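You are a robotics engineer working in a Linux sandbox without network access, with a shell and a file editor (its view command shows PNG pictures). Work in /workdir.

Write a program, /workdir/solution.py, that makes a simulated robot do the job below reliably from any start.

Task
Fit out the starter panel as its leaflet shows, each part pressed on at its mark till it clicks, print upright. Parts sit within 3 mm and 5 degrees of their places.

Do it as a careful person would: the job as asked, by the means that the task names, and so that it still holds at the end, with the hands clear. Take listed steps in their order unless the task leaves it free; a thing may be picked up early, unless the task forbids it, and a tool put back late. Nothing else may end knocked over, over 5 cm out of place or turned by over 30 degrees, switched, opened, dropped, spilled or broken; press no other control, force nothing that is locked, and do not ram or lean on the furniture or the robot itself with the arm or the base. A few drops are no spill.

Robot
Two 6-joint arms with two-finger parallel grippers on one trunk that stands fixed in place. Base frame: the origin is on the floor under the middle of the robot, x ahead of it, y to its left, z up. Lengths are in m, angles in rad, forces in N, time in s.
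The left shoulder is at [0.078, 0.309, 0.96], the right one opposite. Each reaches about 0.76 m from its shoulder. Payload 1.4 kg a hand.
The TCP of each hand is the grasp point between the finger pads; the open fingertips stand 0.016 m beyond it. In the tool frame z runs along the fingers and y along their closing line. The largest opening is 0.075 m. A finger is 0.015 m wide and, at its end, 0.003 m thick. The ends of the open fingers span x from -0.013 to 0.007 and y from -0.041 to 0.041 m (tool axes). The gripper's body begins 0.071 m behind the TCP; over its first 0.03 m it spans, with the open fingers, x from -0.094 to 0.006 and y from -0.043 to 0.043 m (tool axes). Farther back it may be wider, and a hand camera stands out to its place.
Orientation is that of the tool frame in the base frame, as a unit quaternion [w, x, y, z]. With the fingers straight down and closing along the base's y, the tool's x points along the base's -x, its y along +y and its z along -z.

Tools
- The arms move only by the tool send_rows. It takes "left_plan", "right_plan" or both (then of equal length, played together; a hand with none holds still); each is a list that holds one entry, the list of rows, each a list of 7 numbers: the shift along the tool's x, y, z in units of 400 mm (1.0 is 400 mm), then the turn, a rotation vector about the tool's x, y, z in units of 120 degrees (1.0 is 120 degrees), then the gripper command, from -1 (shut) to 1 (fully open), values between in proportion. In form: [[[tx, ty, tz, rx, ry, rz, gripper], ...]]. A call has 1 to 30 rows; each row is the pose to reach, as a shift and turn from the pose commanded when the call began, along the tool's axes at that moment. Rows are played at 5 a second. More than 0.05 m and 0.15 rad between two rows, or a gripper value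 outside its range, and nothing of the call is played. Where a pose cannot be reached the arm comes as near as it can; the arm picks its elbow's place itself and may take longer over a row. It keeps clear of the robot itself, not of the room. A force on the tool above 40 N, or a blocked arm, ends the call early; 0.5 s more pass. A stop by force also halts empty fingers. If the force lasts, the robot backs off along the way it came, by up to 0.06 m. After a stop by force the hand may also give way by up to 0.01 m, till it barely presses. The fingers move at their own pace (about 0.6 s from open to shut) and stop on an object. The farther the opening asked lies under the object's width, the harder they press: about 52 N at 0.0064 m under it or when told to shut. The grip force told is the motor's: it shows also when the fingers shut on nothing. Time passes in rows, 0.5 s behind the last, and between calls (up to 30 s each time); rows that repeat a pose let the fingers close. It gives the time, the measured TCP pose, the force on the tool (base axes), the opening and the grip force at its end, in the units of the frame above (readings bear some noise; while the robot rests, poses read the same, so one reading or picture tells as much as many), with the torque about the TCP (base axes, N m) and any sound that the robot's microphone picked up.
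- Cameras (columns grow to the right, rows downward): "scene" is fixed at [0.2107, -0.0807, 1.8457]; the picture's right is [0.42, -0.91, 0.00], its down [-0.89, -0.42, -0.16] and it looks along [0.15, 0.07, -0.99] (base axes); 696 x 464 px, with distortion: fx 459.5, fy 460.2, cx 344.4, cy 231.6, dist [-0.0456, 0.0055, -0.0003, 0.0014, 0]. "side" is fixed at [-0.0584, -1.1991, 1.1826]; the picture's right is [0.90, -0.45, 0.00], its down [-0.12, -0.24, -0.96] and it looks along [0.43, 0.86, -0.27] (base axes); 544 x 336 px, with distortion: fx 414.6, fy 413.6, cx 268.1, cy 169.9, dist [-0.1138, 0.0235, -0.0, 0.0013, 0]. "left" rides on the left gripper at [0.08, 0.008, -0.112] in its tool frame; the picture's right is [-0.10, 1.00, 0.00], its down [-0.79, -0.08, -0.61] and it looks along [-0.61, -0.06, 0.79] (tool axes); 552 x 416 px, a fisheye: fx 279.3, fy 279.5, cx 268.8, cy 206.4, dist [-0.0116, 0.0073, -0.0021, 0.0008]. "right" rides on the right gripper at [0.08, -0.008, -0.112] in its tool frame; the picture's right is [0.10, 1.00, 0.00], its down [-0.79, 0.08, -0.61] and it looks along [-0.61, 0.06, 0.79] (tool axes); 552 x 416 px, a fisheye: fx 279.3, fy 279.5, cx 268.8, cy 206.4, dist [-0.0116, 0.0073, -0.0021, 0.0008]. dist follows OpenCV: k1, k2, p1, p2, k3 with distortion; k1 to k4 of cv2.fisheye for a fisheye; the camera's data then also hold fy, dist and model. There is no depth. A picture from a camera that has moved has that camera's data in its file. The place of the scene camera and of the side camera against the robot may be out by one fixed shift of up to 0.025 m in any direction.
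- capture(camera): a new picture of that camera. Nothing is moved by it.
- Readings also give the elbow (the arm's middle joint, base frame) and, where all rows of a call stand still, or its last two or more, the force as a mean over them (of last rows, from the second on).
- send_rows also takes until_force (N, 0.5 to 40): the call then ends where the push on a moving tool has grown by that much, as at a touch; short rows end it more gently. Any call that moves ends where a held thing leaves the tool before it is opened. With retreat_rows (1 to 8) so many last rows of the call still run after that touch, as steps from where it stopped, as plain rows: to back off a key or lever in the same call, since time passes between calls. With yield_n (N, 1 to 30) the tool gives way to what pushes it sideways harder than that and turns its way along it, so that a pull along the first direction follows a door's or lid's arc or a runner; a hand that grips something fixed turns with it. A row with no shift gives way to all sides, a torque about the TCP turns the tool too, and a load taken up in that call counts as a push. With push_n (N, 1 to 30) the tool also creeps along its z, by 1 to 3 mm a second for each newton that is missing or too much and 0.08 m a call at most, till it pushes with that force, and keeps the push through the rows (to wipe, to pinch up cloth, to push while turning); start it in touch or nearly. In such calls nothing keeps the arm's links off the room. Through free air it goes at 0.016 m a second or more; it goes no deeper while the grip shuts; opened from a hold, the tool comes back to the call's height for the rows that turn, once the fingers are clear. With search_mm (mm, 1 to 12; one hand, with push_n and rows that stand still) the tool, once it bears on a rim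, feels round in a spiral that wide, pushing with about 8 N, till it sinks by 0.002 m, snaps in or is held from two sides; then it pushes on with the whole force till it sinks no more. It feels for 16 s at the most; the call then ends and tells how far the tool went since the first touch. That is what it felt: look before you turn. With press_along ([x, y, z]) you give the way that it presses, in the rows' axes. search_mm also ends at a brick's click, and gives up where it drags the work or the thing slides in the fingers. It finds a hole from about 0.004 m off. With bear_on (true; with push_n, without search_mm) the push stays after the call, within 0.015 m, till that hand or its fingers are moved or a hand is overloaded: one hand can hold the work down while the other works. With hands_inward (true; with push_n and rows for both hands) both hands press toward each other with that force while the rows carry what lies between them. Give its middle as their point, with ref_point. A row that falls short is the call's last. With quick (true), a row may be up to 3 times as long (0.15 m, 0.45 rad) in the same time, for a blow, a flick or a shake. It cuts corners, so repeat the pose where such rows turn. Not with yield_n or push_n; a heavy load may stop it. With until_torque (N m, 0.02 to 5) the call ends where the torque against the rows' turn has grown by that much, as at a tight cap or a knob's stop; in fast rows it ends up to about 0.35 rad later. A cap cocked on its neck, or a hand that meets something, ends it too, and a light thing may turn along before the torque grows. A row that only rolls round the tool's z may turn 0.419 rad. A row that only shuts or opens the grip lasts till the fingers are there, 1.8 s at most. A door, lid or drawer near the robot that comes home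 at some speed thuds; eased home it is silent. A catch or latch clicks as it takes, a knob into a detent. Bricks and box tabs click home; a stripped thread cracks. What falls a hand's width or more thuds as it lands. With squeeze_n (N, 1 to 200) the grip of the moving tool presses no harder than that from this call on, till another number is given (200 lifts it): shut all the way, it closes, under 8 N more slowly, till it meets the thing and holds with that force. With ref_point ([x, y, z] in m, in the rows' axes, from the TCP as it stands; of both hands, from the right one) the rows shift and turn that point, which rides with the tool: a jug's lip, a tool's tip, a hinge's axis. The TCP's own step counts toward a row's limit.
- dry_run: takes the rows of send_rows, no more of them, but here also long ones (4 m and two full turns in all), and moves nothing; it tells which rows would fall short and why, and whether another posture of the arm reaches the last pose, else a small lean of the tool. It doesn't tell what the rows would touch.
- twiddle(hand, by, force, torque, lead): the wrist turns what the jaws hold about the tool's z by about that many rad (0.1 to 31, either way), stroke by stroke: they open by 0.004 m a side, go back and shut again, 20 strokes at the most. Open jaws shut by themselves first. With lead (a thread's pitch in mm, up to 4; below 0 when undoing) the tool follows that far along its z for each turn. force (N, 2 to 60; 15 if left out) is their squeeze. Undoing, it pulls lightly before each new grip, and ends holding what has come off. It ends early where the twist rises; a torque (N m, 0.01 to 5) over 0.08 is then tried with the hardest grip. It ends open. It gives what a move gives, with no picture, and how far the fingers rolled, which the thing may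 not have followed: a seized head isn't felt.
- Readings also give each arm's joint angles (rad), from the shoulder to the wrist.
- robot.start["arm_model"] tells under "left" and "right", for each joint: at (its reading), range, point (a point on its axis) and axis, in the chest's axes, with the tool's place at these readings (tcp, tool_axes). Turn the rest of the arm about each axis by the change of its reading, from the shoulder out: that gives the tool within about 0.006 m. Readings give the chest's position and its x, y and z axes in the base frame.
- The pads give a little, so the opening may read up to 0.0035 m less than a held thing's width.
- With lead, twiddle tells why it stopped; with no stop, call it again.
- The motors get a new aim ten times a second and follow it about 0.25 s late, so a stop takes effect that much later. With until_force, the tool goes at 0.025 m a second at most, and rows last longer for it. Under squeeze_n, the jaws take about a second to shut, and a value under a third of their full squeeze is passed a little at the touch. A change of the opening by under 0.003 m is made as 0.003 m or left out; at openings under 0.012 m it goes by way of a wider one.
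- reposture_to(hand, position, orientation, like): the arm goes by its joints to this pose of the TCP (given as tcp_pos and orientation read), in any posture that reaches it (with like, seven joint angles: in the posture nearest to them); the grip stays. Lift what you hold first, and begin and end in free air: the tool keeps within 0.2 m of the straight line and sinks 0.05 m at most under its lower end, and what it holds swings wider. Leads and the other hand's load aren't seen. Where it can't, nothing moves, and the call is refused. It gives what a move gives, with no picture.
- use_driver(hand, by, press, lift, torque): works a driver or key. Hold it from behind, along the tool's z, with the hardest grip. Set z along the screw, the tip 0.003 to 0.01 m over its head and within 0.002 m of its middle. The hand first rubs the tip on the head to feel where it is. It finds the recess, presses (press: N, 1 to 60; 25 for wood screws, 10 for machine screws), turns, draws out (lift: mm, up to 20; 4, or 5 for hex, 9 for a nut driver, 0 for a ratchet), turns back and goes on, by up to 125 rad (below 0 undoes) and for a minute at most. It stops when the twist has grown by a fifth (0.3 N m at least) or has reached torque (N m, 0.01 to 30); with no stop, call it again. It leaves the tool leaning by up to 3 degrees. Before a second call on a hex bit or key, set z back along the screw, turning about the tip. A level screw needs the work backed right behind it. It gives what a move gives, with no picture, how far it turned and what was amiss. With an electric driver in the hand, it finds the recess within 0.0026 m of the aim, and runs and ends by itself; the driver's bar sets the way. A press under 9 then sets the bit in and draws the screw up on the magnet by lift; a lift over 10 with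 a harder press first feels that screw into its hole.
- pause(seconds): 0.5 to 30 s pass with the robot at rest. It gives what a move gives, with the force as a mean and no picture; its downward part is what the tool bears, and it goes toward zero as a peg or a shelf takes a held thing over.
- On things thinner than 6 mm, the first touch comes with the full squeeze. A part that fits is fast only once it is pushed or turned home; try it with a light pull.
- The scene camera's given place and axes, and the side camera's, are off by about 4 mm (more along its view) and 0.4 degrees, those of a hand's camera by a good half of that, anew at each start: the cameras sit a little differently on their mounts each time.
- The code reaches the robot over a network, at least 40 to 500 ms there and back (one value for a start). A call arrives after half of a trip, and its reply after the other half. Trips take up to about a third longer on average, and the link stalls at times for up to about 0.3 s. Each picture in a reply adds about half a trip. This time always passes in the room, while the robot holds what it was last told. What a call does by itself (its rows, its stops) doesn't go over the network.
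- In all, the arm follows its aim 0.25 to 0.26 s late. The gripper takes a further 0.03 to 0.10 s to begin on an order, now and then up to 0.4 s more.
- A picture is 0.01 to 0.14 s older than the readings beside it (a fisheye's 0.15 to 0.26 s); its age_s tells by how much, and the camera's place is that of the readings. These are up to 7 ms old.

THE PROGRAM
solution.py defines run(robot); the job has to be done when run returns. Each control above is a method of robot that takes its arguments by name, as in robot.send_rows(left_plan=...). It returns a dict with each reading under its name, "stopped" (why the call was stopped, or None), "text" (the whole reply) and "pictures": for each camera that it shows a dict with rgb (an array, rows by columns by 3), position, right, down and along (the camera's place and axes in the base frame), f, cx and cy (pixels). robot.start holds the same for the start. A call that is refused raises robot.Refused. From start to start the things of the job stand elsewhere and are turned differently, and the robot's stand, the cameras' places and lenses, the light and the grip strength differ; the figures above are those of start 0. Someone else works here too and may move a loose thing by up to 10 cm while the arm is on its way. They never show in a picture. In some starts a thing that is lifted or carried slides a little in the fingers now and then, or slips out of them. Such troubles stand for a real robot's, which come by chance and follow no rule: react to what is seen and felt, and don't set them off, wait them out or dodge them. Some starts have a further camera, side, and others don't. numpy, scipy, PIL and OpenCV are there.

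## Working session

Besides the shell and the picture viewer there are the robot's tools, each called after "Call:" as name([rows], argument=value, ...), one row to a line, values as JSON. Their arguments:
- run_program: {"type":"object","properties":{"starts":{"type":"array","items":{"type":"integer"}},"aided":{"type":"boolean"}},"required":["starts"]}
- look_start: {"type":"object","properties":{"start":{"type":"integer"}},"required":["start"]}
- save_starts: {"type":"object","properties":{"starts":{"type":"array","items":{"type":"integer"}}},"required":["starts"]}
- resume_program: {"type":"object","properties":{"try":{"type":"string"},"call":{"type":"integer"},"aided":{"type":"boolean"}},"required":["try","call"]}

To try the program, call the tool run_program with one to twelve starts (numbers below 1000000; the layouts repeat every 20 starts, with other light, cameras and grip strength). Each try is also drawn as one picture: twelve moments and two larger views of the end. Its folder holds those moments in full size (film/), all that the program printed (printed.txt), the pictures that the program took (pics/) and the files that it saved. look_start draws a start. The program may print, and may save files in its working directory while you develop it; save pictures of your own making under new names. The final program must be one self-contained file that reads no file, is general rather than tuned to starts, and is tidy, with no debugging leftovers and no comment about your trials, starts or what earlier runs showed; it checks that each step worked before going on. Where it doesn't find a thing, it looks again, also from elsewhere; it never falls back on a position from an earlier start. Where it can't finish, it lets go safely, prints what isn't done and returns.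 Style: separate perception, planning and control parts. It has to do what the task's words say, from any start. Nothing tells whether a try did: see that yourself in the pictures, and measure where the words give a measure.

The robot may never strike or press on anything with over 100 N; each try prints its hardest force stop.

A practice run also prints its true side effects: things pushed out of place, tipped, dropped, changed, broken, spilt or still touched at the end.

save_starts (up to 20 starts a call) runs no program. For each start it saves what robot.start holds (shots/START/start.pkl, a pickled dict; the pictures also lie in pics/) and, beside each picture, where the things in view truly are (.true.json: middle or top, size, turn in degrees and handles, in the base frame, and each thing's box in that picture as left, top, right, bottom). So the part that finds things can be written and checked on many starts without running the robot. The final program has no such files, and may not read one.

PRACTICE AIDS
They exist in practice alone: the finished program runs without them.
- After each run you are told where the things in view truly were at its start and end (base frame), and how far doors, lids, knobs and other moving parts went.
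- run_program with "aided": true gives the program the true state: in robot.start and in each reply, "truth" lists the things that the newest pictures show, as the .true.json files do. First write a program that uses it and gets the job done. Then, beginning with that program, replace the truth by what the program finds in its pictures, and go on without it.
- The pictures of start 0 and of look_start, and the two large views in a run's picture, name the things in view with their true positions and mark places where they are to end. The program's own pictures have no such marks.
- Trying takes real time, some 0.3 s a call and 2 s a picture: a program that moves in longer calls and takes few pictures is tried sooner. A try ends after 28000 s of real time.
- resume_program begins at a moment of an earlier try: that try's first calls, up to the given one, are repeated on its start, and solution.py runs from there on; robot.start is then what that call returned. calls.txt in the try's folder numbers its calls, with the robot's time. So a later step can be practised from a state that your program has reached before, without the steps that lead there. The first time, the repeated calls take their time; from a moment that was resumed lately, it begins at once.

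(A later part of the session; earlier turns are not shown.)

```bash
cd /workdir; cat src/d_robot.py src/h_planning.py
```

```text
# =============================================================================
# The robot's kinematics and hull, in its own base frame.  All take batches.
# =============================================================================

JOINT_LOW = np.array([-2.583, -1.536, 0.5, -1.536, 0.035, -2.059])
JOINT_HIGH = np.array([3.019, 2.059, 2.9, 1.536, 3.107, 2.059])
JOINT_STIFFNESS = np.array([80.0, 80, 80, 10, 10, 10])
PARKED = np.array([-0.6, 0.05, 1.6, 1.3, 1.57, 0.0])
FULL_GAP = 0.075
SHOULDER_BEAM = Shape([box("black", (-80, 160), 900, (830, 885))], spacing=1)


def spin(axis, angles):
    """Rotations about the x (0), y (1) or z (2) axis."""
    R = np.zeros(np.shape(angles) + (3, 3))
    a, b = (axis + 1) % 3, (axis + 2) % 3
    R[..., axis, axis] = 1
    R[..., a, a] = R[..., b, b] = np.cos(angles)
    R[..., b, a] = np.sin(angles)
    R[..., a, b] = -R[..., b, a]
    return R


class Kinematics:
    """A yaw joint, three pitch joints, a side swing and a roll."""

    OFFSET, UPPER_ARM, FOREARM, FOREARM_BEND, WRIST = 0.02, 0.264, 0.25224, 0.24017, 0.074
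    TCP = np.array([0.044, 0, 0.1664])

    def __init__(self, hand):
        self.sign = 1 if hand == "right" else -1
        self.foot = np.array([0.06, -0.3 * self.sign, 0.96])

    def chain(self, q):
        """The tool's pose, and a point on the axis and the axis of each joint."""
        q = np.moveaxis(np.asarray(q, float), -1, 0)
        yaw = spin(2, self.sign * q[0])
        shoulder = self.foot + self.OFFSET * yaw[..., 0]
        elbow = shoulder + self.UPPER_ARM * (yaw @ spin(1, q[1]))[..., 2]
        wrist = elbow + self.FOREARM * (yaw @ spin(1, q[1] + q[2] - self.FOREARM_BEND))[..., 2]
        pitched = yaw @ spin(1, q[1] + q[2] + q[3])
        swing = wrist + self.WRIST * pitched[..., 2]
        R = pitched @ spin(0, self.sign * (q[4] - np.pi / 2)) @ spin(2, self.sign * q[5])
        T = np.zeros(R.shape[:-2] + (4, 4))
        T[..., :3, :3], T[..., :3, 3], T[..., 3, 3] = R, swing + R @ self.TCP, 1
        points = np.stack([self.foot + 0 * shoulder, shoulder, elbow, wrist, swing, swing], -2)
        axes = np.stack([self.sign * yaw[..., 2]] + [yaw[..., 1]] * 3
                        + [self.sign * pitched[..., 0], self.sign * R[..., 2]], -2)
        return T, points, axes

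    def forward(self, q):
        return self.chain(q)[0]

    def backward(self, T):
        """Joint angles for tool poses; they lie outside the joints' ranges where a pose is out of reach."""
        R = T[..., :3, :3]
        x, y, z = np.moveaxis(T[..., :3, 3] - R @ self.TCP - self.foot, -1, 0)
        yaw = np.arctan2(y, x)
        R = spin(2, -yaw) @ R
        pitch = np.arctan2(R[..., 0, 2], R[..., 2, 2]) % (2 * np.pi)
        swing = np.arcsin(np.clip(-R[..., 1, 2], -1, 1))
        roll = np.arctan2(R[..., 1, 0], R[..., 1, 1])
        out, up = np.hypot(x, y) - self.OFFSET - self.WRIST * np.sin(pitch), z - self.WRIST * np.cos(pitch)
        a, b = self.UPPER_ARM, self.FOREARM
        bend = np.arccos(np.clip((out ** 2 + up ** 2 - a ** 2 - b ** 2) / (2 * a * b), -1, 1))
        lean = np.arctan2(out, up) - np.arctan2(b * np.sin(bend), a + b * np.cos(bend))
        elbow = bend + self.FOREARM_BEND
        return np.stack([self.sign * yaw, lean, elbow, pitch - lean - elbow,
                         np.pi / 2 + self.sign * swing, self.sign * roll], -1)

    def jacobian(self, q, point):
        """Velocity of a point (given in the tool frame) and the tool's spin, for each joint."""
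        T, points, axes = self.chain(q)
        lever = (T[..., :3, :3] @ point + T[..., :3, 3])[..., None, :] - points
        return np.swapaxes(np.concatenate([np.cross(axes, lever), axes], -1), -1, -2)

    def refine(self, q, tcp, elbow):
        """The angles near q that put the TCP and the elbow at these places."""
        T, points, axes = self.chain(q)
        slopes = np.r_[self.jacobian(q, np.zeros(3))[:3], np.cross(axes, points[2] - points).T * (np.arange(6) < 2)]
        error = np.r_[tcp - T[:3, 3], elbow - points[2]]
        return q + np.clip(np.linalg.solve(slopes.T @ slopes + 0.02 * np.eye(6), slopes.T @ error), -0.0015, 0.0015)

    def weight_torques(self, q):
        """Roughly the torque (N m) that the arm's own weight puts on each joint."""
        T, points, axes = self.chain(q)
        hand = T[..., :3, :3] @ (-0.044, 0, -0.09) + T[..., :3, 3]
        torques = 0
        for place, weight, joints in ((hand, 10, 6), (points[..., 3, :], 13, 3), (points[..., 2, :], 12, 2)):
            torques = torques - weight * np.cross(axes, place[..., None, :] - points)[..., 2] * (np.arange(6) < joints)
        return torques

    def link_spheres(self, q):
        """Centres and radii of spheres round the wrist and the forearm."""
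        _, points, axes = self.chain(q)
        elbow, wrist, swing = (points[..., k, :] for k in (2, 3, 4))
        centres = [swing - 0.04 * self.sign * axes[..., 4, :], wrist, 0.75 * wrist + 0.25 * elbow, (wrist + elbow) / 2]
        return np.stack(centres, -2), np.array([0.04, 0.045, 0.045, 0.045])


def joint_slack(q):
    """How far (rad) the joints are from the nearest end of their ranges."""
    return np.minimum(q - JOINT_LOW, JOINT_HIGH - q).min(-1)


# A finger in sections, from its tip up: tool z, its span in tool x and its thickness (mm).
FINGER_SECTIONS = np.array([(16, -5, 6, 3), (-11, -31, 6, 6.4), (-32, -52, 6, 15.5), (-46, -94, 6, 22), (-64, -94, 6, 24)])


def finger_corners(side, gap):
    """The corners of each stretch of one finger, in the tool frame."""
    rings = np.array([[(x, side * (gap / MM / 2 + y), z) for x in (back, front) for y in (0, thickness)]
                      for z, back, front, thickness in FINGER_SECTIONS]) * MM
    return [np.vstack(pair) for pair in zip(rings, rings[1:])]


def hand_spheres():
    """Spheres that fill the shut hand: centres, radii, and the finger (-1, 1, or 0 for none) each moves with."""
    spheres = [(x, y, -74, 13, 0) for x in (-83, -57, -31, -5) for y in (-33, -11, 11, 33)]
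    spheres += [(-44, 0, z, 34, 0) for z in (-110, -138, -166)] + [(84, 0, -117, 22, 0), (35, 0, -112, 10, 0)]
    for z in (14.5, 9, 2, -6, -15, -26, -38, -53):
        back, front, thickness = (np.interp(-z, -FINGER_SECTIONS[:, 0], FINGER_SECTIONS[:, k]) for k in (1, 2, 3))
        radius = thickness / 2
        count = int(np.ceil((front - back - thickness) / max(7, 1.3 * radius))) + 1
        spheres += [(x, side * radius, z, radius, side)
                    for x in np.linspace(back + 1.4 * radius, front - radius, count) for side in SIDES]
    spheres = np.array(spheres, float)
    return spheres[:, :3] * MM, spheres[:, 3] * MM, spheres[:, 4]


HAND_CENTRES, HAND_RADII, HAND_SIDES = hand_spheres()
FINGER_EDGES = np.array([(np.interp(-z, -FINGER_SECTIONS[:, 0], FINGER_SECTIONS[:, k]) * MM, side, z * MM)
                         for z in range(16, -46, -5) for k in (1, 2) for side in SIDES])


# =============================================================================
# Planning: room for the hand, ways through the air, viewpoints and grasps
# =============================================================================

PAD = np.array([0.5, 0, 10]) * MM
PAD_POINTS = np.array([(x, 0, z) for z in (15, 12, 9, 6, 3, 0) for x in np.linspace(max(z - 19, -10), 5, 4)]) * MM
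HAND_MARGINS = HAND_RADII + 0.04 * np.maximum(np.linalg.norm(HAND_CENTRES - PAD, axis=1) - 0.01, 0)
BEAM_MARGINS = HAND_RADII + np.where(HAND_CENTRES[:, 0] > 0.02, 5 * MM, 15 * MM)
HAND_CAMERA = np.array([0.08, 0, -0.112])
LINE_OF_SIGHT = unit(PAD - HAND_CAMERA)


def carry(T, points):
    """Points of a frame as the world sees them, for a batch of that frame's poses."""
    return points @ np.swapaxes(T[..., :3, :3], -1, -2) + T[..., None, :3, 3]


def hand_centres(tools, gaps):
    return carry(tools, HAND_CENTRES + np.multiply.outer(gaps, HAND_SIDES[:, None] * Y / 2))


def finger_edges(tools, gaps):
    """Points along the edges of the fingers' inner faces."""
    return carry(tools, FINGER_EDGES * (1, 0, 1) + np.multiply.outer(gaps, FINGER_EDGES * Y / 2))


def room(centres, radii, bodies, enough=0.03):
    """For each set of spheres, the least distance to the bodies, counted up to `enough`."""
    least = np.full(centres.shape[:-1], enough)
    points, radii, flat = centres.reshape(-1, 3), np.broadcast_to(radii, least.shape).ravel(), least.reshape(-1)
    bottoms = points[:, 2] - radii - enough
    for body in bodies:
        corners = body.corners
        low, high = corners.min(0), corners.max(0)
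        near = np.flatnonzero(bottoms < high[2])
        for k in (0, 1):
            near = near[np.abs(points[near, k] - (low[k] + high[k]) / 2) - radii[near] < enough + (high[k] - low[k]) / 2]
        if len(near):
            flat[near] = np.minimum(flat[near], body.distance(points[near]) - radii[near])
    return least.min(-1)


class Space:
    """What one arm has to keep clear of."""

    def __init__(self, calibration, obstacles):
        self.calibration, self.obstacles = calibration, obstacles

    def spheres(self, q, gaps):
        """The arm's spheres in the world, their radii, and their room from the robot's own body."""
        kinematics = self.calibration.kinematics
        links, radii = kinematics.link_spheres(q)
        nominal = kinematics.forward(q)
        centres = np.concatenate([hand_centres(nominal, gaps), links], 1)
        own = room(centres, np.r_[BEAM_MARGINS, radii + 5 * MM], [Body(SHOULDER_BEAM, pose())])
        return carry(self.calibration.tool(q) @ np.linalg.inv(nominal), centres), np.r_[HAND_MARGINS, radii], own

    def clearance(self, q, gap, load=None):
        """Room round the arm, and round a load (a body in the tool frame), for a batch of readings."""
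        centres, radii, own = self.spheres(q, gap)
        if load is not None:
            points = apply(load.T, load.shape.edge_points[::3])
            centres = np.concatenate([centres, carry(self.calibration.tool(q), points)], 1)
            radii = np.r_[radii, np.zeros(len(points))]
        return np.minimum(own + 0.01, room(centres, radii, self.obstacles + [BOARD, TABLE], 0.04))

    def raised(self, q, height):
        """Readings that have the hand higher and drawn in a little, turned as little as may be."""
        weights = np.array([1, 1, 1, 0.1, 0.1, 0.1])[:, None]
        for _ in range(3):
            jacobian = self.calibration.kinematics.jacobian(q, PAD) * weights
            stiff = 1e-3 + 3e-4 / np.maximum(np.minimum(q - JOINT_LOW, JOINT_HIGH - q), 0.01) ** 2
            step = np.linalg.solve(jacobian.T @ jacobian + np.diag(stiff), jacobian[2] * height / 3)
            q = np.clip(q + step, JOINT_LOW + 0.05, JOINT_HIGH - 0.05)
        return q

    def route(self, start, goal, gap, load=None):
        """Waypoints of a short way with room to spare, or None."""
        def tips(q):
            return carry(self.calibration.kinematics.forward(q), np.array([PAD, (0.08, 0, -0.11), (-0.09, 0, -0.06)]))

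        def shortfall(points):
            q = np.vstack([np.linspace(a, b, int(np.abs(b - a).max() / 0.04) + 2) for a, b in zip(points, points[1:])])
            away = np.linalg.norm(tips(q)[:, None] - tips(ends), axis=-1).max(-1)
            wanted = np.minimum((at_ends - 2 * MM + 0.15 * away).min(1), 0.028)
            clearance = self.clearance(q, gap, load)
            return (wanted - clearance).max(), clearance.min()

        ends = np.array([start, goal])
        at_ends = self.clearance(ends, gap, load)
        ups, downs = ([self.raised(q, height) for height in (0.03, 0.07, 0.12, 0.2)] for q in ends)
        ways = [[]] + [[q] for q in ups + downs] + [[a, b] for a in ups for b in downs]
        random = np.random.default_rng(0)
        detours = []
        for _ in range(60):
            a, b = ups[random.integers(3)], downs[random.integers(3)]
            middle = self.raised(a + random.random(6) * (b - a) + random.normal(0, 0.3, 6), 0.05)
            detours += [[a, middle, b], [middle]]
        best = (np.inf, None)
        for group in (ways, detours):
            for way in sorted(group, key=lambda way: np.abs(np.diff([start, *way, goal], axis=0)).max(1).sum()):
                lack, least = shortfall([start, *way, goal])
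                if lack <= 0:
                    return [*way, goal]
                if lack < best[0] and least > min(at_ends.min(), 0.012) - 4 * MM:
                    best = (lack, [*way, goal])
        return best[1]

    def viewpoints(self, point, distance, gap=FULL_GAP):
        """Readings from which the camera sees a point clear of the fingers, and the lines of sight."""
        sight = unit(np.array([-0.22, 0, 1]))
        T = np.tile(np.eye(4), (len(VIEW_TURNS), 1, 1))
        T[:, :3, :3] = VIEW_TURNS
        T[:, :3, 3] = point - VIEW_TURNS @ (distance * sight + self.calibration.mount[:3, 3])
        q = self.calibration.joints(T)
        keep = np.flatnonzero(joint_slack(q) > 0.08)
        if len(keep):
            keep = keep[self.clearance(q[keep], gap) > 0.025]
        return q[keep], VIEW_TURNS[keep] @ sight


VIEW_TURNS = np.array([about(Z, heading) @ about(X, 180 - lean) @ about(Z, roll)
                       for lean in (0, 15, 30, 45) for heading in range(0, 360, 30 if lean else 360)
                       for roll in range(0, 360, 30)])


# Joints stick and then slip by at least a certain step, and end that step with some scatter.
LEAST_STEPS = np.array([1.5, 9, 8, 4, 5, 4]) * 0.001
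STEP_SCATTER = np.array([1.3, 3, 4, 2.5, 1.7, 1.7]) * 0.001
JOINT_SETS = np.array(list(itertools.product((0, 1), repeat=6)))
SHOULDER = np.eye(6)[1]
PLAIN_WEIGHTS = np.diag([1, 1, 1, 0.04, 0.04, 0.04])


def plan_nudge(jacobian, error):
    """The joint steps that best make up a small error; the fewer joints move, the less it scatters."""
    steps = np.linalg.pinv(jacobian * JOINT_SETS[:, None]) @ error * JOINT_SETS * jacobian.any(0)
    steps = np.sign(steps) * np.clip(np.abs(steps), LEAST_STEPS, 0.05)
    misses = ((error - steps @ jacobian.T) ** 2).sum(1) + 0.6 * JOINT_SETS @ ((STEP_SCATTER * jacobian) ** 2).sum(0)
    return steps[misses.argmin()]


def sliding_weights(jacobian, height, levers):
    """Weights for a twist that count how far a point ends off sideways when the shoulder has made up its height."""
    weights = np.diag([1.0, 1, height, *levers])
    weights[:2, 2] = -jacobian[:2, 1] / jacobian[2, 1]
    return weights


class Grasps:
    """All the ways to pinch one kind of part: tool poses in its frame, widths, and how poor each hold is."""

    def __init__(self, shape):
        self.shape = shape
        self.lo, self.hi = shape.lo[:shape.solids], shape.hi[:shape.solids]
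        volumes = (self.hi - self.lo).prod(1)
        self.balance = volumes @ (self.lo + self.hi) / 2 / volumes.sum()
        found = []
        for axis in range(3):
            first = np.roll(np.eye(3), axis - 1, 0)
            turns = np.array([about(np.eye(3)[axis], angle) @ first @ about(Z, flip)
                              for angle in np.arange(0, 360, 7.5 if axis == 1 else 15) for flip in (0, 180)])
            tried = []
            for index in np.flatnonzero(volumes > 0.22 * volumes.max()):
                unserved = turns
                for inset in (9.5 * MM, 4.5 * MM):
                    served = np.zeros(len(unserved), bool)
                    for place in self._pad_places(index, axis, inset):
                        if len(unserved) and all(np.abs(place - other).max() > 3 * MM for other in tried):
                            tried.append(place)
                            T, width, cost = self._pinch(axis, place, unserved)
                            keep = np.isfinite(cost)
                            served |= keep
                            found.append((T[keep], width[keep], cost[keep]))
                    unserved = unserved[~served]
        self.T, self.width, self.cost = (np.concatenate(column) for column in zip(*found))

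    def _pad_places(self, index, axis, inset):
        """Spots on a box's faces across an axis: in their middle, and as near to each side as a fingertip gets
        when the part lies on that side."""
        low, high = self.lo[index], self.hi[index]
        return map(np.array, itertools.product(*(
            [0] if k == axis else [(low[k] + high[k]) / 2, low[k] + inset, high[k] - inset] for k in range(3))))

    def _pinch(self, axis, place, turns):
        plane = [k for k in range(3) if k != axis]
        T = np.array([pose(R, place - R @ PAD) for R in turns])
        pads = carry(T, PAD_POINTS)[:, :, None, plane]
        covered = ((pads > self.lo[:, plane]) & (pads < self.hi[:, plane])).all(3)
        upper = np.where(covered, self.hi[:, axis], -1).max(2)
        lower = np.where(covered, self.lo[:, axis], 1).min(2)
        top, bottom = upper.max(1, keepdims=True), lower.min(1, keepdims=True)
        contact = ((upper > top - MM) & (lower < bottom + MM)).mean(1)
        T[:, axis, 3] = (top + bottom)[:, 0] / 2
        width = (top - bottom)[:, 0]
        clear = room(hand_centres(T, width + 16 * MM), HAND_MARGINS, [Body(self.shape, pose())], 8 * MM)
        x, _, z = np.moveaxis(carry(np.linalg.inv(T), self.shape.corners) - HAND_CAMERA, -1, 0)
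        unseen = (np.abs(np.arctan2(-x, z) - 0.45) > 0.48).mean(1)
        cost = (1.5 * (1 - contact) + 15 * np.linalg.norm((place - self.balance)[plane]) + np.exp(-clear / (2 * MM))
                + 4 * unseen * (self.shape.radius > 0.08))
        return T, width, np.where((contact > 0.3) & (clear > 0.9 * MM) & (width > 5 * MM) & (width < 60 * MM), cost, np.inf)


@functools.lru_cache(maxsize=None)
def grasps_of(kind):
    return Grasps(kind.shape)
```

```bash
cd /workdir; cat src/i_regrasp.py src/g_scene.py
```

```text
# =============================================================================
# Planning: which hand takes a part how, and where it sets it down to take it anew
# =============================================================================

HOVER = 0.05
JAW_ROOM = 14 * MM
HARDEST_PRESS = 30.0

# `reach` is the tool's pose in the part's frame before the fingers shut, `grasp` after.
Hold = collections.namedtuple("Hold", "hand reach opening grasp width")
Move = collections.namedtuple("Move", "part hold destination pressing cost")

# Fingers that come in askew turn the part square as they shut: (degrees, change of the tool's pose).
SKEWS = [(0, pose())] + [(abs(angle), shift(PAD) @ pose(about(axis, angle)) @ shift(-PAD))
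                         for axis in (X, Z) for angle in (-18, -9, 9, 18)]


def way_out(tools):
    """Upwards, as nearly as the open fingers can leave a part that way."""
    closing = tools[..., :3, 1]
    return unit(Z - closing * closing[..., 2:])


class Planner:
    """Finds the easiest chain of picks and set-downs that brings one part to a goal."""

    MOVE_COST = 2.0

    def __init__(self, calibrations, obstacles, part, hold=None):
        """`hold` tells how the part is in a hand already."""
        self.spaces = {hand: Space(calibrations[hand], obstacles) for hand in HANDS}
        self.obstacles, self.part, self.hold, self.grasps = obstacles, part, hold, grasps_of(part.kind)
        self.attitude = max(ATTITUDES, key=lambda attitude: attitude[2] @ part.T[2, :3])

    def strain(self, hand, tools, widths, pressing=False, grace=0.0, degrees=0):
        """How awkward each tool pose is for an arm; infinite where it can't be had."""
        space = self.spaces[hand]
        calibration, openings = space.calibration, self._opening(widths, degrees)
        strain = np.full(len(tools), np.inf)
        index = np.flatnonzero((tools[:, 2, 2] < -0.2) & (np.abs(tools[:, 2, 1]) < 0.7))
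        above = tools[index]
        above[:, :3, 3] += HOVER * way_out(above)
        q, q_above = calibration.joints(tools[index]), calibration.joints(above)
        slack = np.minimum(joint_slack(q), joint_slack(q_above) + 0.03)
        if pressing:
            aims = q - HARDEST_PRESS * calibration.jacobian(q, PAD)[:, 2] / JOINT_STIFFNESS
            slack = np.minimum(slack, joint_slack(aims) + 0.08)
        keep = slack > (0.05 if grace else 0.09)
        if keep.any():
            index, q, q_above, slack = index[keep], q[keep], q_above[keep], slack[keep]
            centres, radii, own = space.spheres(q, openings[index])
            near = own < 0.03
            if near.any():
                own[near] = np.minimum(own[near], space.spheres(q_above[near], openings[index][near])[2])
            ground = room(centres, radii, [BOARD, TABLE], 0.012)
            things = np.minimum(own, room(centres, radii, self.obstacles, 0.018))
            if pressing:
                things = np.minimum(things, room(finger_edges(tools[index], widths[index]), 0.5 * MM, self.obstacles, 0.018))
            cost = (np.exp(-ground / (3 * MM)) + 2.5 * np.exp(-things / (4 * MM)) + 2 * np.exp(-slack / 0.15)
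                    + (5 if pressing else 1.5) * (1 + tools[index, 2, 2]) + 3 * (1 + tools[index, 2, :3] @ LINE_OF_SIGHT) ** 2)
            strain[index] = np.where(np.minimum(ground, things - 0.5 * MM) > -grace, cost, np.inf)
        return strain

    def _table(self, hand, poses, columns, pressing=False):
        """Strain of the chosen grasps (a mask) on the part at each pose."""
        table = np.full((len(poses), len(self.grasps.T)), np.inf, np.float32)
        index = np.flatnonzero(np.broadcast_to(columns, len(self.grasps.T)))
        batch = 2500 // (len(index) + 1) + 1
        for first in range(0, len(poses) if len(index) else 0, batch):
            tools = poses[first:first + batch, None] @ self.grasps.T[index]
            widths = np.tile(self.grasps.width[index], len(tools))
            table[first:first + batch, index] = self.strain(hand, tools.reshape(-1, 4, 4), widths, pressing).reshape(len(tools), -1)
        if pressing:
            table += 80 * np.hypot(*carry(self.grasps.T, PAD[None])[:, 0, :2].T)
        return table

    def picks(self):
        """For each hand and grasp, the cost of taking the part from where it is, and the skew to do it with."""
        picks = {}
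        for hand in HANDS:
            costs = []
            for degrees, skew in SKEWS:
                tools, openings = self.part.T @ self.grasps.T @ skew, self._opening(self.grasps.width, degrees)
                cost = self.strain(hand, tools, self.grasps.width, degrees=degrees) + self.grasps.cost + self.MOVE_COST
                index = np.flatnonzero(np.isfinite(cost))
                if degrees and len(index):
                    clear = room(hand_centres(tools[index], openings[index]), HAND_MARGINS, [self.part], 5 * MM)
                    cost[index] += np.where(clear > 1.5 * MM, 1.5 + 0.1 * degrees, np.inf)
                costs.append(cost)
            picks[hand] = np.min(costs, 0), np.argmin(costs, 0)
        return picks

    @staticmethod
    def _opening(width, degrees):
        return np.minimum(width + JAW_ROOM + 0.4 * MM * degrees, FULL_GAP)

    @property
    def easiest_pick(self):
        return self.MOVE_COST if self.hold else min(costs.min() for costs, _ in self.picks.values())

    def _usable(self, hand):
        """The grasps that a first move may have."""
        return False if self.hold else np.isfinite(self.picks[hand][0])

    def _first_move(self, poses, tables, to_go, pressing):
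        """The best move to one of some poses, each with a cost that is still to come."""
        if self.hold:
            widths, grace = np.full(len(poses), self.hold.width), (1.2 if pressing else 4) * MM
            costs = to_go + self.strain(self.hold.hand, poses @ self.hold.grasp, widths, pressing, grace)
            return Move(self.part, self.hold, poses[costs.argmin()], pressing, costs.min() + self.MOVE_COST)
        moves = []
        for hand, (picks, skews) in self.picks.items():
            costs = picks + tables[hand] + to_go[:, None]
            row, column = np.unravel_index(costs.argmin(), costs.shape)
            grasp, width, (degrees, skew) = self.grasps.T[column], self.grasps.width[column], SKEWS[skews[column]]
            hold = Hold(hand, grasp @ skew, self._opening(width, degrees), grasp, width)
            moves.append(Move(self.part, hold, poses[row], pressing, costs.min()))
        return min(moves, key=lambda move: move.cost)

    def resting_poses(self, attitudes, count=12):
        """Poses on free spots of the board, and how cramped each is."""
        shape = self.part.shape
        spots = np.array([(side * x, y, BOARD_Z) for side in SIDES
                          for x in np.arange(0.135, 0.331, 0.015) for y in np.arange(-0.165, 0.1, 0.015)])
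        free = room(spots[:, None] + 0.01 * Z, 0, self.obstacles, 0.1)
        merit = np.minimum(free, 0.08) - 0.1 * remoteness(spots)
        poses = []
        for number in range(count):
            spot = spots[merit.argmax()]
            merit[np.linalg.norm(spots - spot, axis=1) < 0.07] = -1
            for attitude, yaw in itertools.product(attitudes, range(10 * (number % 3), 360, 30)):
                T = pose(about(Z, yaw) @ attitude, spot) @ shift(-shape.middle)
                poses.append(shift((BOARD_Z - apply(T, shape.corners)[:, 2].min()) * Z) @ T)
        poses = np.array(poses)
        points = carry(poses, shape.edge_points[::3])
        gaps = room(points, 0, self.obstacles)
        keep = (gaps > 8 * MM) & (BOARD.distance(points * (1.01, 1.02, 0) + BOARD_Z * Z).max(1) < 0.1 * MM)
        keep[gaps.argmax()] = True
        return poses[keep], 3 * np.exp(-gaps[keep] / (8 * MM))

    def towards(self, seat):
        """The next move that brings the part towards being pressed on at a seat; its cost is infinite if none does."""
        goals = np.array([seat, seat @ HALF_TURN][:1 + self.part.kind.symmetric])
        ends = {hand: self._table(hand, goals, True, True) for hand in HANDS}
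        best = self._first_move(goals, ends, np.zeros(len(goals)), True)
        floor = min(ends[hand].min() for hand in HANDS) + self.easiest_pick
        for stops, attitudes in ((1, ATTITUDES[:1]), (2, [np.eye(3), self.attitude]), (3, ATTITUDES[:5])):
            if np.isinf(floor) or best.cost < floor + stops * (self.MOVE_COST + 2.5):
                break
            poses, cramped = self.resting_poses(attitudes)
            tables = {hand: self._table(hand, poses, self._usable(hand) | np.isfinite(ends[hand]).any(0) | (stops > 1))
                      for hand in HANDS}
            onward = {hand: ends[hand].min(0) for hand in HANDS}
            for _ in range(stops):
                to_go = cramped + self.MOVE_COST + np.min(
                    [(tables[hand] + (self.grasps.cost + onward[hand])).min(1) for hand in HANDS], 0)
                onward = {hand: np.minimum(onward[hand], (tables[hand] + to_go[:, None]).min(0)) for hand in HANDS}
            best = min(best, self._first_move(poses, tables, to_go, False), key=lambda move: move.cost)
        return best

    def aside(self):
        """The move that sets the part down on a free and handy spot, standing if it can."""
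        poses, cramped = self.resting_poses([np.eye(3), self.attitude])
        tables = {hand: self._table(hand, poses, self._usable(hand)) for hand in HANDS}
        return self._first_move(poses, tables, cramped + 10 * remoteness(poses[:, :3, 3]) + 5 * (poses[:, 2, 2] < 0.9), False)


def remoteness(points):
    """How far points are from the places beside the panel where the hands work best."""
    return np.hypot(np.abs(points[:, 0]) - 0.22, points[:, 1] + 0.03)


def plan_seat(scene, step, seat):
    """A seat as it suits the part under it or to its left, and how much farther left the part could go."""
    if step.base:
        base = next(part for part in scene.fitted if part.kind is step.base.kind)
        change = to_twist(inverse(seat) @ base.T @ inverse(step.base.seat) @ seat)
        return seat @ from_twist(change * (1, 1, 0, 0, 0, 1)), np.inf
    if step.kind is COVER:
        return seat, np.inf
    edges = [part.corners[:, 0].max() for part in scene.fitted if abs(part.middle[1] - seat[1, 3]) < 0.02]
    limit = max(edges + [FIXED_STOP[1] * MM]) - apply(seat, step.kind.shape.corners)[:, 0].min()
    aside = np.clip(limit + 0.1 * MM, -0.4 * MM, 1.5 * MM)
    return shift(aside * X) @ seat, aside - limit


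def plan_step(calibrations, scene, step, spared=()):
    """The next move for a step of the leaflet, or None.  It may be that of another part: one that is in the
    way, or that this step would shut in.  `spared` are parts that were already moved for such a reason."""
    def planner(part, *without, more=()):
        return Planner(calibrations, scene.obstacles(part, *without) + list(more), part)

    kind, seat = step.kind, step.seat
    ghost = Body(kind.shape, seat)
    others = [part for part in scene.loose if part not in spared]
    for part in nearby(ghost, others, 0.12):
        if part.kind is not kind and planner(part, more=[ghost]).easiest_pick > max(planner(part).easiest_pick + 1, 6):
            move = planner(part).aside()
            if np.isfinite(move.cost):
                return move
    candidates = [part for part in scene.loose if part.kind is kind]
    move = min((planner(part).towards(seat) if part.print_known else planner(part).aside() for part in candidates),
               key=lambda move: move.cost + 10 * (not move.part.print_known))
    if np.isfinite(move.cost):
        return move
    for part in candidates:
        crowd = sorted(nearby(part, others, 0.08), key=lambda other: other.distance(part.middle))
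        crowd.sort(key=lambda other: np.isinf(planner(part, other).easiest_pick))
        for other in crowd:
            move = planner(other).aside()
            if np.isfinite(move.cost):
                return move
    return None


# =============================================================================
# Perception: what is known to be where
# =============================================================================

WHOLE_TABLE = np.array([(-0.53, -0.27), (0.53, 0.29)])
UNSURVEYED = Body(Shape([box("unknown", 1100, 560, (-17, 85))], spacing=1), pose())
LEAFLET_ROOM = Body(Shape([box("unknown", 700, (0, 250), (-30, 310))], spacing=1), pose(about(X, -30), (0, 0.13, 0)))


class Scene:
    """The parts and the leaflet, as the pictures so far show them."""

    SLIDE = np.array([2 * MM, 0.6 * MM, 2 * MM, 0.012, 0.05, 0.012])
    KNOCK = np.diag([6 * MM] * 3 + [0.012] * 3) ** 2

    def __init__(self):
        self.parts, self.leaflet = [], None

    @property
    def loose(self):
        return [part for part in self.parts if not part.seated]

    @property
    def fitted(self):
        return [part for part in self.parts if part.seated]

    @property
    def missing(self):
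        """One kind for each part whose place isn't known."""
        wanted = collections.Counter(step.kind for step in STEPS)
        return list((wanted - collections.Counter(part.kind for part in self.parts)).elements())

    def obstacles(self, *without):
        return [PANEL, self.leaflet or LEAFLET_ROOM] + [part for part in self.parts if part not in without]

    def backdrop(self, *without):
        return [PANEL, BOARD, TABLE] + [part for part in self.parts if part not in without]

    def register(self, view, doubt):
        """Correct a view's pose by the panel and the board in it; gives the fit if it holds."""
        for covariance, least in ((doubt, 0.42), (doubt + self.KNOCK, 0.5)):
            fit = Fit([view], [PANEL, BOARD], [TABLE] + self.parts, view.T, covariance)
            view.match = fit.match
            if fit.match > least:
                view.T = inverse(fit.G) @ view.T
                break
        else:
            fit = None
        view.cast = colour_cast(view, self.backdrop())
        return fit

    def confirm(self, views, part, doubt=1.0):
        """Whether views show a part about where it is thought to be; if so, its pose is brought up to date.
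        Its paint counts for little, since the hand may shade it."""
        trial, farther = copy.copy(part), copy.copy(part)
        merit = verify(views, trial, self.backdrop(part), doubt, 0.15)
        if merit < 0.62 and not part.seated:
            other = verify(views, farther, self.backdrop(part), 3 * doubt, 0.15) - 0.06
            merit, trial = (other, farther) if other > merit else (merit, trial)
        note("      confirm", part.kind.name, "%.2f" % merit, "moved %.1f %.1f" % tuple(np.array(apart(part.T @ shift(part.shape.middle), trial.T @ shift(part.shape.middle))) * (1000, 1)))
        if merit > 0.4:
            part.T = trial.T
            orient(best_views(views, part, 6), part, nearby(part, self.backdrop()))
        return merit > 0.4

    def plain_in(self, view, part):
        """Whether a view is near enough to a part, and free enough of other things, to tell if it is there."""
        rays = unit(0.7 * part.corners + 0.3 * part.middle - view.eye)
        shown = cast([part] + self.backdrop(part), view.eye, rays, True)[2] == 0
        return vantage(view, part.middle) > 4 and (view.sees(part.corners) & shown).mean() > 0.8

    def strays(self, view, point):
        """The loose parts near a point that a view ought to show and doesn't."""
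        return [part for part in self.loose if part.distance(point) < 0.18 and self.plain_in(view, part)
                and verify([view], copy.copy(part), self.backdrop(part), 1.0, 0.15) < 0.27]

    def track_load(self, view, tool, part, fresh):
        """Fit a held part, which may have slid between the pads; tells whether it shows there.
        Unless the hold is `fresh`, a change that may be mere noise is taken only in part."""
        others, pad = nearby(part, self.backdrop()), tool @ shift(PAD)
        fits = []
        for scale in (0.7, 2, 5):
            fits.append(Fit([view], [part], others, pad, self.SLIDE * np.array([scale, 1, scale, 1, scale, 1])))
            if fits[-1].match > 0.62:
                break
        fit = max(fits, key=lambda fit: fit.match - 0.04 * fits.index(fit))
        note("      load", ["%.2f" % f.match for f in fits], fit.twist * 1000, "chi %.0f" % (fit.twist @ fit.information @ fit.twist))
        if fit.match > 0.3:
            share = 1.0 if fresh or fit.twist @ fit.information @ fit.twist > 9 else 0.35
            part.T = pad @ from_twist(share * fit.twist) @ inverse(pad) @ part.T
        return fit.match > 0.3

    def revise(self, views, area, anyhow=False):
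        """Forget the loose parts that new views don't bear out, and search an area for the missing ones:
        as parts are laid out or, with `anyhow`, as they may have fallen."""
        for part in self.loose:
            if sum(self.plain_in(view, part) for view in views) >= 2 and not self.confirm(views, part):
                self.parts.remove(part)
        if self.missing:
            self.parts += find_parts(views, self.missing, self.backdrop(), *area, usual_attitudes)
        if self.missing and anyhow:
            self.parts += find_parts(views, self.missing, self.backdrop(), *area, lambda kind: ATTITUDES, (0, 0.008, 0.015, 0.038))
```

```bash
cd /workdir; cat src/e_vision.py src/f_calibration.py
```

```text
# =============================================================================
# Perception: pictures, and fitting the models' edges to them
# =============================================================================

class View:
    """One picture with its lens, its camera's pose in the world and its usable pixels."""

    def __init__(self, picture, T):
        self.rgb = np.asarray(picture["rgb"], np.float32)
        self.T = T
        self.fisheye = picture.get("model") == "fisheye"
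        self.focal = np.array([picture["f"], picture.get("fy", picture["f"])])
        self.centre = np.array([picture["cx"], picture["cy"]])
        self.dist = np.array(picture.get("dist", np.zeros(5)), float)
        self.usable = np.zeros(self.rgb.shape[:2], np.uint8)
        self.usable[2:-2, 2:-2] = 1
        if self.fisheye:
            rows, columns = np.indices(self.usable.shape)
            self.usable[np.hypot(columns - self.centre[0], rows - self.centre[1]) > 0.97 * self.focal[0]] = 0

    @property
    def eye(self):
        return self.T[:3, 3]

    def project(self, points):
        x, y, z = np.moveaxis((points - self.eye) @ self.T[:3, :3], -1, 0)
        k = self.dist
        if self.fisheye:
            r = np.hypot(x, y) + 1e-12
            t = np.minimum(np.arctan2(r, z), 1.6)
            s = t * t
            scale = t * (1 + s * (k[0] + s * (k[1] + s * (k[2] + s * k[3])))) / r
            u, v = x * scale, y * scale
        else:
            z = np.maximum(z, 0.5 * np.hypot(x, y) + 1e-9)
            x, y = x / z, y / z
            s = x * x + y * y
            scale = 1 + s * (k[0] + s * (k[1] + s * k[4]))
            u = x * scale + 2 * k[2] * x * y + k[3] * (s + 2 * x * x)
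            v = y * scale + k[2] * (s + 2 * y * y) + 2 * k[3] * x * y
        return np.stack([u, v], -1) * self.focal + self.centre

    def rays(self, pixels):
        K = np.array([[self.focal[0], 0, self.centre[0]], [0, self.focal[1], self.centre[1]], [0, 0, 1]])
        undistort = cv2.fisheye.undistortPoints if self.fisheye else cv2.undistortPoints
        flat = undistort(np.array(pixels, float).reshape(-1, 1, 2), K, self.dist)[:, 0]
        return unit(np.c_[flat, np.ones(len(flat))]) @ self.T[:3, :3].T

    def sees(self, points):
        return lookup(self.usable, self.project(points)) > 0

    def block(self, corners, margin=2):
        """Rule out the pixels that a convex solid with these corners covers."""
        share = np.linspace(0, 1, 7)[:, None, None, None]
        pixels = self.project((corners[:, None] * share + corners[None] * (1 - share)).reshape(-1, 3))
        hull = cv2.convexHull(pixels.round().astype(np.int32))
        cv2.fillConvexPoly(self.usable, hull, 0)
        cv2.polylines(self.usable, [hull], True, 0, 2 * margin)

    def block_hand(self, tool, gap):
        for side in SIDES:
            for corners in finger_corners(side, gap):
                self.block(apply(tool, corners))
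        self.block(apply(tool, np.where(CORNER_SIGNS, (7, 65, -62), (-94, -65, -140)) * MM))


def lookup(image, pixels):
    """Nearest-pixel values; places beyond the picture read its border."""
    columns = np.clip(pixels[..., 0] + 0.5, 0, image.shape[1] - 1).astype(int)
    rows = np.clip(pixels[..., 1] + 0.5, 0, image.shape[0] - 1).astype(int)
    return image[rows, columns]


class Outline:
    """The edge samples of some bodies that one view shows, and the contrast due at each."""

    STEP = 0.5

    def __init__(self, view, bodies, others):
        self.view = view
        points = np.vstack([apply(b.T, b.shape.edge_points) for b in bodies])
        tangents = np.vstack([b.shape.edge_tangents @ b.T[:3, :3].T for b in bodies])
        printed = np.concatenate([b.shape.edge_printed for b in bodies])
        everything = list(bodies) + list(others)
        reach = np.linalg.norm(points - view.eye, axis=1)
        rays = (points - view.eye) / reach[:, None]
        across = np.cross(rays, tangents)
        length = np.linalg.norm(across, axis=1)
        keep = np.flatnonzero(view.sees(points) & (length > 0.25))
        keep = keep[cast(everything, view.eye, rays[keep], True)[0] > reach[keep] - 1.2 * MM]
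        self.points, self.tangents, self.printed = points[keep], tangents[keep], printed[keep]
        aside = unit(across[keep]) * 1.3 / view.focal[0]
        (_, before, _), (_, after, _) = (cast(everything, view.eye, unit(rays[keep] + s * aside)) for s in (-1, 1))
        known = (np.minimum(before, after) >= 0) & (np.maximum(before, after) != PAINT["unknown"])
        contrast = np.log((PAINT_RGB[after] + 15) / (PAINT_RGB[before] + 15)) * known[:, None]
        brightness = contrast.mean(1)
        hue = contrast - brightness[:, None]
        self.brighter = np.sign(brightness) * (np.abs(brightness) > 0.75)
        self.hue = unit(hue) * (np.linalg.norm(hue, axis=1, keepdims=True) > 0.2)
        self.weight = length[keep] * np.where((before != after) | self.printed, 1.0, 0.5)

    def measure(self, G, frame, reach):
        """With the bodies moved by G: how each sample shifts across its edge (pixels) for a twist
        about `frame`, and the edge strength (0 to 1) in steps across it, up to `reach` pixels."""
        view = self.view
        points, tangents = apply(G, self.points), self.tangents @ G[:3, :3].T
        across = unit(np.cross(points - view.eye, tangents))
        pixels, ahead, beside = view.project(np.array([points, points + 1e-4 * tangents, points + 1e-4 * across]))
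        along = unit(ahead - pixels)
        normal = along[:, ::-1] * (1, -1)
        gain = ((beside - pixels) * normal).sum(1, keepdims=True) / 1e-4
        normal = normal * np.sign(gain)
        push = (np.abs(gain) * across) @ frame[:3, :3]
        jacobian = np.c_[push, np.cross(apply(inverse(frame), points), push)]

        offsets = np.arange(-reach - 3, reach + 3.01, self.STEP)
        grid = pixels[:, None] + normal[:, None] * offsets[:, None]
        profile = sum(cv2.remap(view.rgb, (grid + k * along[:, None]).astype(np.float32), None, cv2.INTER_LINEAR)
                      for k in (-1.2, 0, 1.2)) / 3
        taps = np.arange(-4, 5)
        kernel = taps * np.exp(-taps ** 2 / 5.0)
        slope = cv2.filter2D(profile, -1, (kernel / (kernel @ taps) / self.STEP)[None])
        slope /= cv2.blur(profile, (25, 1), borderType=cv2.BORDER_REPLICATE) + 15
        brightness = slope.mean(2)
        wrong_way = brightness * self.brighter[:, None] < 0
        strength = np.abs(brightness) * np.where(wrong_way, 0.15, 1.0)
        hue_change = np.einsum("nkc,nc->nk", slope, self.hue)
        strength = np.maximum(strength * np.where(self.hue.any(1), 0.5, 1.0)[:, None] + 1.2 * hue_change, 0)
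        if self.printed.any():
            level = cv2.GaussianBlur(profile[self.printed].mean(2), (5, 1), 1.0) + 15
            rims = np.roll(level, 4, 1), np.roll(level, -4, 1)
            strength[self.printed] = np.maximum((rims[0] + rims[1] - np.abs(rims[0] - rims[1]) / 2) / 2 / level - 1, 0)
        strength = strength * lookup(view.usable, grid)
        return jacobian, (strength / (strength + 0.06))[:, 6:-6]

    @classmethod
    def peaks(cls, strength, spread):
        """Offset and height of the most likely edge along each profile."""
        offsets = (np.arange(strength.shape[1]) - strength.shape[1] // 2)[1:-1] * cls.STEP
        left, middle, right = strength[:, :-2], strength[:, 1:-1], strength[:, 2:]
        crest = (middle >= left) & (middle > right)
        best = (middle ** 2 * crest * np.exp(-0.5 * (offsets / spread) ** 2)).argmax(1)
        left, middle, right, crest = (a[np.arange(len(best)), best] for a in (left, middle, right, crest))
        fraction = np.clip(0.5 * (left - right) / (left - 2 * middle + right - 1e-9), -1, 1)
        return offsets[best] + cls.STEP * fraction, middle * crest


class Fit:
    """Moves bodies as one till their edges lie on those in the views.

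    `doubt` is how far they may be out, as the deviations or the covariance of a twist about `frame`.
    Afterwards G is the motion in the world, `match` the share of the edges that were found and
    `information` what the edges tell about the twist."""

    def __init__(self, views, bodies, others, frame, doubt):
        self.frame = frame
        self.root = np.diag(doubt) if np.ndim(doubt) == 1 else np.linalg.cholesky(doubt)
        self.prior = np.linalg.inv(self.root @ self.root.T)
        self.twist, self.information = np.zeros(6), np.zeros((6, 6))
        self.match = self.support = 0.0
        for searching in (True, False):
            moved = [Body(b.shape, self.G @ b.T) for b in bodies]
            self.traced_at = self.G
            self.outlines = [o for o in (Outline(v, moved, others) for v in views) if len(o.points) > 5]
            if not self.outlines:
                return
            self.weight = np.concatenate([o.weight for o in self.outlines])
            if searching:
                self._search()
            for spread in (3.0, 2.0) if searching else (1.5, 1.0):
                self._refine(spread)

    @property
    def G(self):
        return self.frame @ from_twist(self.twist) @ inverse(self.frame)

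    @property
    def covariance(self):
        return np.linalg.inv(self.information + self.prior)

    def _measure(self, reach):
        results = [o.measure(self.G @ inverse(self.traced_at), self.frame, reach) for o in self.outlines]
        return np.vstack([r[0] for r in results]), np.vstack([r[1] for r in results])

    def _search(self):
        """Random search over the whole range of doubt, so that nearby wrong edges don't trap the fit."""
        doubt = np.percentile(np.linalg.norm(self._measure(1)[0] @ self.root, axis=1), 80)
        if doubt < 1:
            return
        reach = int(min(2.5 * doubt + 2, 36))
        jacobian, strength = self._measure(reach)
        pick = slice(None, None, len(jacobian) // 300 + 1)
        jacobian, strength, weight = jacobian[pick] @ self.root, strength[pick], self.weight[pick]
        random = np.random.default_rng(0)
        best = np.zeros((1, 6))
        for scale in (1.0, 0.5, 0.25, 0.12):
            blur = max(0.6, 0.3 * scale * min(doubt, 12)) / Outline.STEP
            soft = cv2.dilate(strength.astype(np.float32) ** 2, np.ones((1, 2 * int(blur / 2) + 1)))
            soft = cv2.GaussianBlur(soft, (6 * int(blur) + 1, 1), blur)
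            soft[:, [0, -1]] = 0
            trials = np.vstack([best, best[random.integers(len(best), size=500)] + scale * random.normal(size=(500, 6))])
            index = np.clip((trials @ jacobian.T + reach) / Outline.STEP + 0.5, 0, soft.shape[1] - 1).astype(int)
            score = soft[np.arange(len(soft)), index] @ weight / weight.sum() - 0.003 * (trials ** 2).sum(1)
            best = trials[np.argsort(-score)[:10]]
        self.twist = self.root @ best[0]

    def _refine(self, spread):
        jacobian, strength = self._measure(int(2 * spread + 1))
        offsets, height = Outline.peaks(strength, spread)
        trust = self.weight * np.clip((height - 0.12) / 0.3, 0, 1)
        noise = 0.4 ** 2 * max(3.0, trust.sum() / 60)
        step = np.zeros(6)
        for _ in range(4):
            weight = trust / (1 + ((offsets - jacobian @ step) / (0.6 * spread)) ** 2) ** 2 / noise
            self.information = jacobian.T @ (weight[:, None] * jacobian)
            step = self.covariance @ (jacobian.T @ (weight * offsets) - self.prior @ self.twist)
        self.twist = to_twist(from_twist(step) @ from_twist(self.twist))
        self.support = trust @ np.exp(-0.5 * ((offsets - jacobian @ step) / 0.7) ** 2)
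        self.match = self.support / self.weight.sum()


# =============================================================================
# Perception: where the panel is, and where the arms truly are
# =============================================================================

def camera_pose(picture):
    return pose(turn(rotvec(np.c_[picture["right"], picture["down"], picture["along"]])), picture["position"])


def contrast_maps(rgb, usable, cell):
    """Local contrast in brightness and in warmth of colour, for a map with cells of this size."""
    level = np.log(rgb.astype(np.float32) + 15)
    usable = usable.astype(np.float32)
    maps = []
    for values, reach in ((0.6 * level.mean(2), 0.02), (level[..., 0] - level[..., 2], 0.05)):
        mean = cv2.GaussianBlur(values * usable, (0, 0), reach / cell)
        mean /= cv2.GaussianBlur(usable, (0, 0), reach / cell) + 1e-6
        maps.append(np.clip(values - mean, -0.3, 0.3) * usable)
    return np.dstack(maps)


def search_panel(view, reach, heights, yaws, cell=6 * MM):
    """Where the panel on its board matches a view best, by the pattern seen from above: (score, pose)."""
    def grid(half):
        return np.dstack(np.meshgrid(np.arange(-half, half + 1), np.arange(-half, half + 1), [0])) * cell

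    half, slack = int(0.42 / cell), int(reach / cell)
    eye = 100 * Z
    paints = cast([PANEL, BOARD, TABLE], eye, unit(grid(half).reshape(-1, 3) - eye))[1]
    pattern = PAINT_RGB[paints].reshape(2 * half + 1, -1, 3)
    pattern = contrast_maps(pattern, np.ones(pattern.shape[:2]), cell)
    best = (0.0, pose())
    for height in heights:
        pixels = view.project(grid(half + slack) + height * Z).astype(np.float32)
        usable = lookup(view.usable, pixels)
        seen = contrast_maps(cv2.remap(cv2.blur(view.rgb, (3, 3)), pixels, None, cv2.INTER_LINEAR), usable, cell)
        for yaw in yaws:
            turned = cv2.warpAffine(pattern, cv2.getRotationMatrix2D((half, half), -float(yaw), 1), pattern.shape[:2])
            _, score, _, place = cv2.minMaxLoc(cv2.matchTemplate(seen, turned, cv2.TM_CCORR) / (turned ** 2).sum())
            if score > best[0]:
                best = (score, pose(about(Z, yaw), (*(np.array(place) - slack) * cell, height)))
    return best


def find_fingertips(views, mount):
    """Where the open fingers' tips are in the camera's frame: they are dark in all of the views."""
    view = views[0]
    silhouette = np.percentile([v.rgb.max(2) for v in views], 85, axis=0)
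    pixels = []
    for tip in Calibration.FINGERTIPS:
        u, v = view.project(apply(view.T @ inverse(mount), tip)).round().astype(int)
        window = cv2.resize(silhouette[v - 20:v + 20, u - 20:u + 20], None, fx=4, fy=4)
        _, labels = cv2.connectedComponents((window < np.percentile(window, [3, 70]).mean()).astype(np.uint8))
        rows, columns = np.nonzero(labels == np.bincount(labels[-1], minlength=2)[1:].argmax() + 1)
        end = rows < rows.min() + 16
        pixels.append((np.array([columns[end].mean(), rows[end].mean()]) - 81.5) / 4 + (u, v))
    to_tool = mount[:3, :3] @ view.T[:3, :3].T
    rays = view.rays(pixels) @ to_tool.T
    rays /= rays[:, 2:]
    tips = mount[:3, 3] + rays * np.ptp(Calibration.FINGERTIPS[:, 1]) / np.ptp(rays[:, 1])
    if np.abs(tips - Calibration.FINGERTIPS).max() < 9 * MM:
        return apply(inverse(mount), tips)
    return None


class Calibration:
    """Learns from sightings of the panel how an arm's joint readings place its hand in the world.

    The unknowns, six of each: the robot's place, the joints' zeros, the camera's seat on the hand, the
    joints' sag under weight and their play."""

    USUAL = np.r_[np.zeros(18), 0.0007, 0.0007, 0.0005, 0.01, 0.009, 0.01, 0.0018, 0.0005, 0.0005, 0.0018, 0.0018, 0.0015]
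    SIGMA = np.r_[0.02, 0.02, 0.02, 0.005, 0.008, 0.02, 0.015, 0.012, 0.012, 0.04, 0.03, 0.045, [0.003] * 3, [0.005] * 3,
                  1e-4, 4e-4, 6e-4, 0.004, 0.004, 0.004, [0.001] * 6]
    NOISE = np.diag([0.6 * MM] * 3 + [0.003] * 3) ** 2
    FINGERTIPS = np.array([(5, -39, 15.5), (5, 39, 15.5)]) * MM

    def __init__(self, kinematics, base, mount):
        self.kinematics, self.first_base, self.first_mount = kinematics, base, mount
        self.base, self.mount = base, mount
        self.values, self.covariance = self.prior = self.USUAL, np.diag(self.SIGMA ** 2)
        self.sightings, self.fingertips = [], None

    def _loads(self, q, drift, pressing=0):
        torques = self.kinematics.weight_torques(q) - pressing
        resting = np.tanh(torques / 0.08)
        return torques, resting - (1 - np.abs(resting)) * drift

    def true_angles(self, q, drift=0, pressing=0):
        """`drift` tells for each joint (-1 to 1) which way it last moved, `pressing` its torque on what the hand touches."""
        torques, play = self._loads(q, drift, pressing)
        return q + self.values[6:12] + self.values[18:24] * torques + self.values[24:] * play

    def tool(self, q, drift=0, pressing=0):
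        return self.base @ self.kinematics.forward(self.true_angles(q, drift, pressing))

    def jacobian(self, q, point):
        """As the kinematics', in the world's axes."""
        return np.kron(np.eye(2), self.base[:3, :3]) @ self.kinematics.jacobian(self.true_angles(q), point)

    def joints(self, T):
        """The readings at which the tool has these poses in the world."""
        q = self.kinematics.backward(inverse(self.base) @ T)
        return 2 * q - self.true_angles(q)

    def _sensitivity(self, q, drift):
        """Camera poses for a batch of readings, and their twists (own axes) for a change of each unknown."""
        cameras = self.tool(q, drift) @ self.mount
        to_camera = np.zeros((len(q), 6, 6))
        to_camera[:, :3, :3] = to_camera[:, 3:, 3:] = np.swapaxes(cameras[:, :3, :3], 1, 2)
        by_base = np.tile(np.eye(6), (len(q), 1, 1))
        by_mount = by_base.copy()
        by_base[:, :3, 3:] = np.cross(cameras[:, None, :3, 3], np.eye(3))
        by_joint = to_camera @ self.jacobian(q, self.mount[:3, 3])
        torques, play = self._loads(q, drift)
        return cameras, np.concatenate(
            [to_camera @ by_base, by_joint, by_mount, by_joint * torques[:, None], by_joint * play[:, None]], 2)

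    def doubt(self, q):
        """Covariance of the camera's pose at these readings, as a twist in its own axes."""
        slopes = self._sensitivity(q[None], 0)[1][0]
        return slopes @ self.covariance @ slopes.T + self.NOISE

    def learn(self, q, drift, camera, information):
        """Take in one measured camera pose, with what the picture told about it."""
        self.sightings.append((q, drift, camera, np.linalg.solve(np.eye(6) + information @ self.NOISE, information)))
        self.solve()

    def loosen(self, distance):
        """Allow for the board, which lies loose, having shifted by about that far since the last sighting."""
        leeway = np.r_[distance, distance, 0, 0, 0, 3 * distance, [0.0007] * 6, np.zeros(18)]
        self.values, self.covariance = self.prior = self.values, self.covariance + np.diag(leeway ** 2)
        self.sightings, self.fingertips = [], None

    def solve(self):
        usual, firmness = self.prior[0], np.linalg.inv(self.prior[1])
        q, drift, seen, weights = (np.array(column) for column in zip(*self.sightings))
        for round_ in range(4):
            cameras, slopes = self._sensitivity(q, drift)
            errors = np.linalg.inv(cameras) @ seen
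            errors = np.c_[errors[:, :3, 3], rotvec(errors[:, :3, :3])]
            misfit = np.einsum("ni,nij,nj->n", errors, weights, errors) * (round_ > 0)
            weighted = np.swapaxes(slopes, 1, 2) @ (weights / (1 + misfit / 12)[:, None, None])
            normal = (weighted @ slopes).sum(0) + firmness
            pull = np.einsum("nij,nj->i", weighted, errors) - firmness @ (self.values - usual)
            if self.fingertips is not None:
                for tip, due in zip(self.fingertips, apply(inverse(self.mount), self.FINGERTIPS)):
                    slope = np.c_[np.eye(3), np.cross(tip, np.eye(3))] / (0.5 * MM)
                    normal[12:18, 12:18] += slope.T @ slope
                    pull[12:18] += slope.T @ (due - tip) / (0.5 * MM)
            self.covariance = np.linalg.inv(normal)
            self.values = self.values + self.covariance @ pull
            self.base = from_twist(self.values[:6]) @ self.first_base
            self.mount = self.first_mount @ from_twist(self.values[12:18])
```

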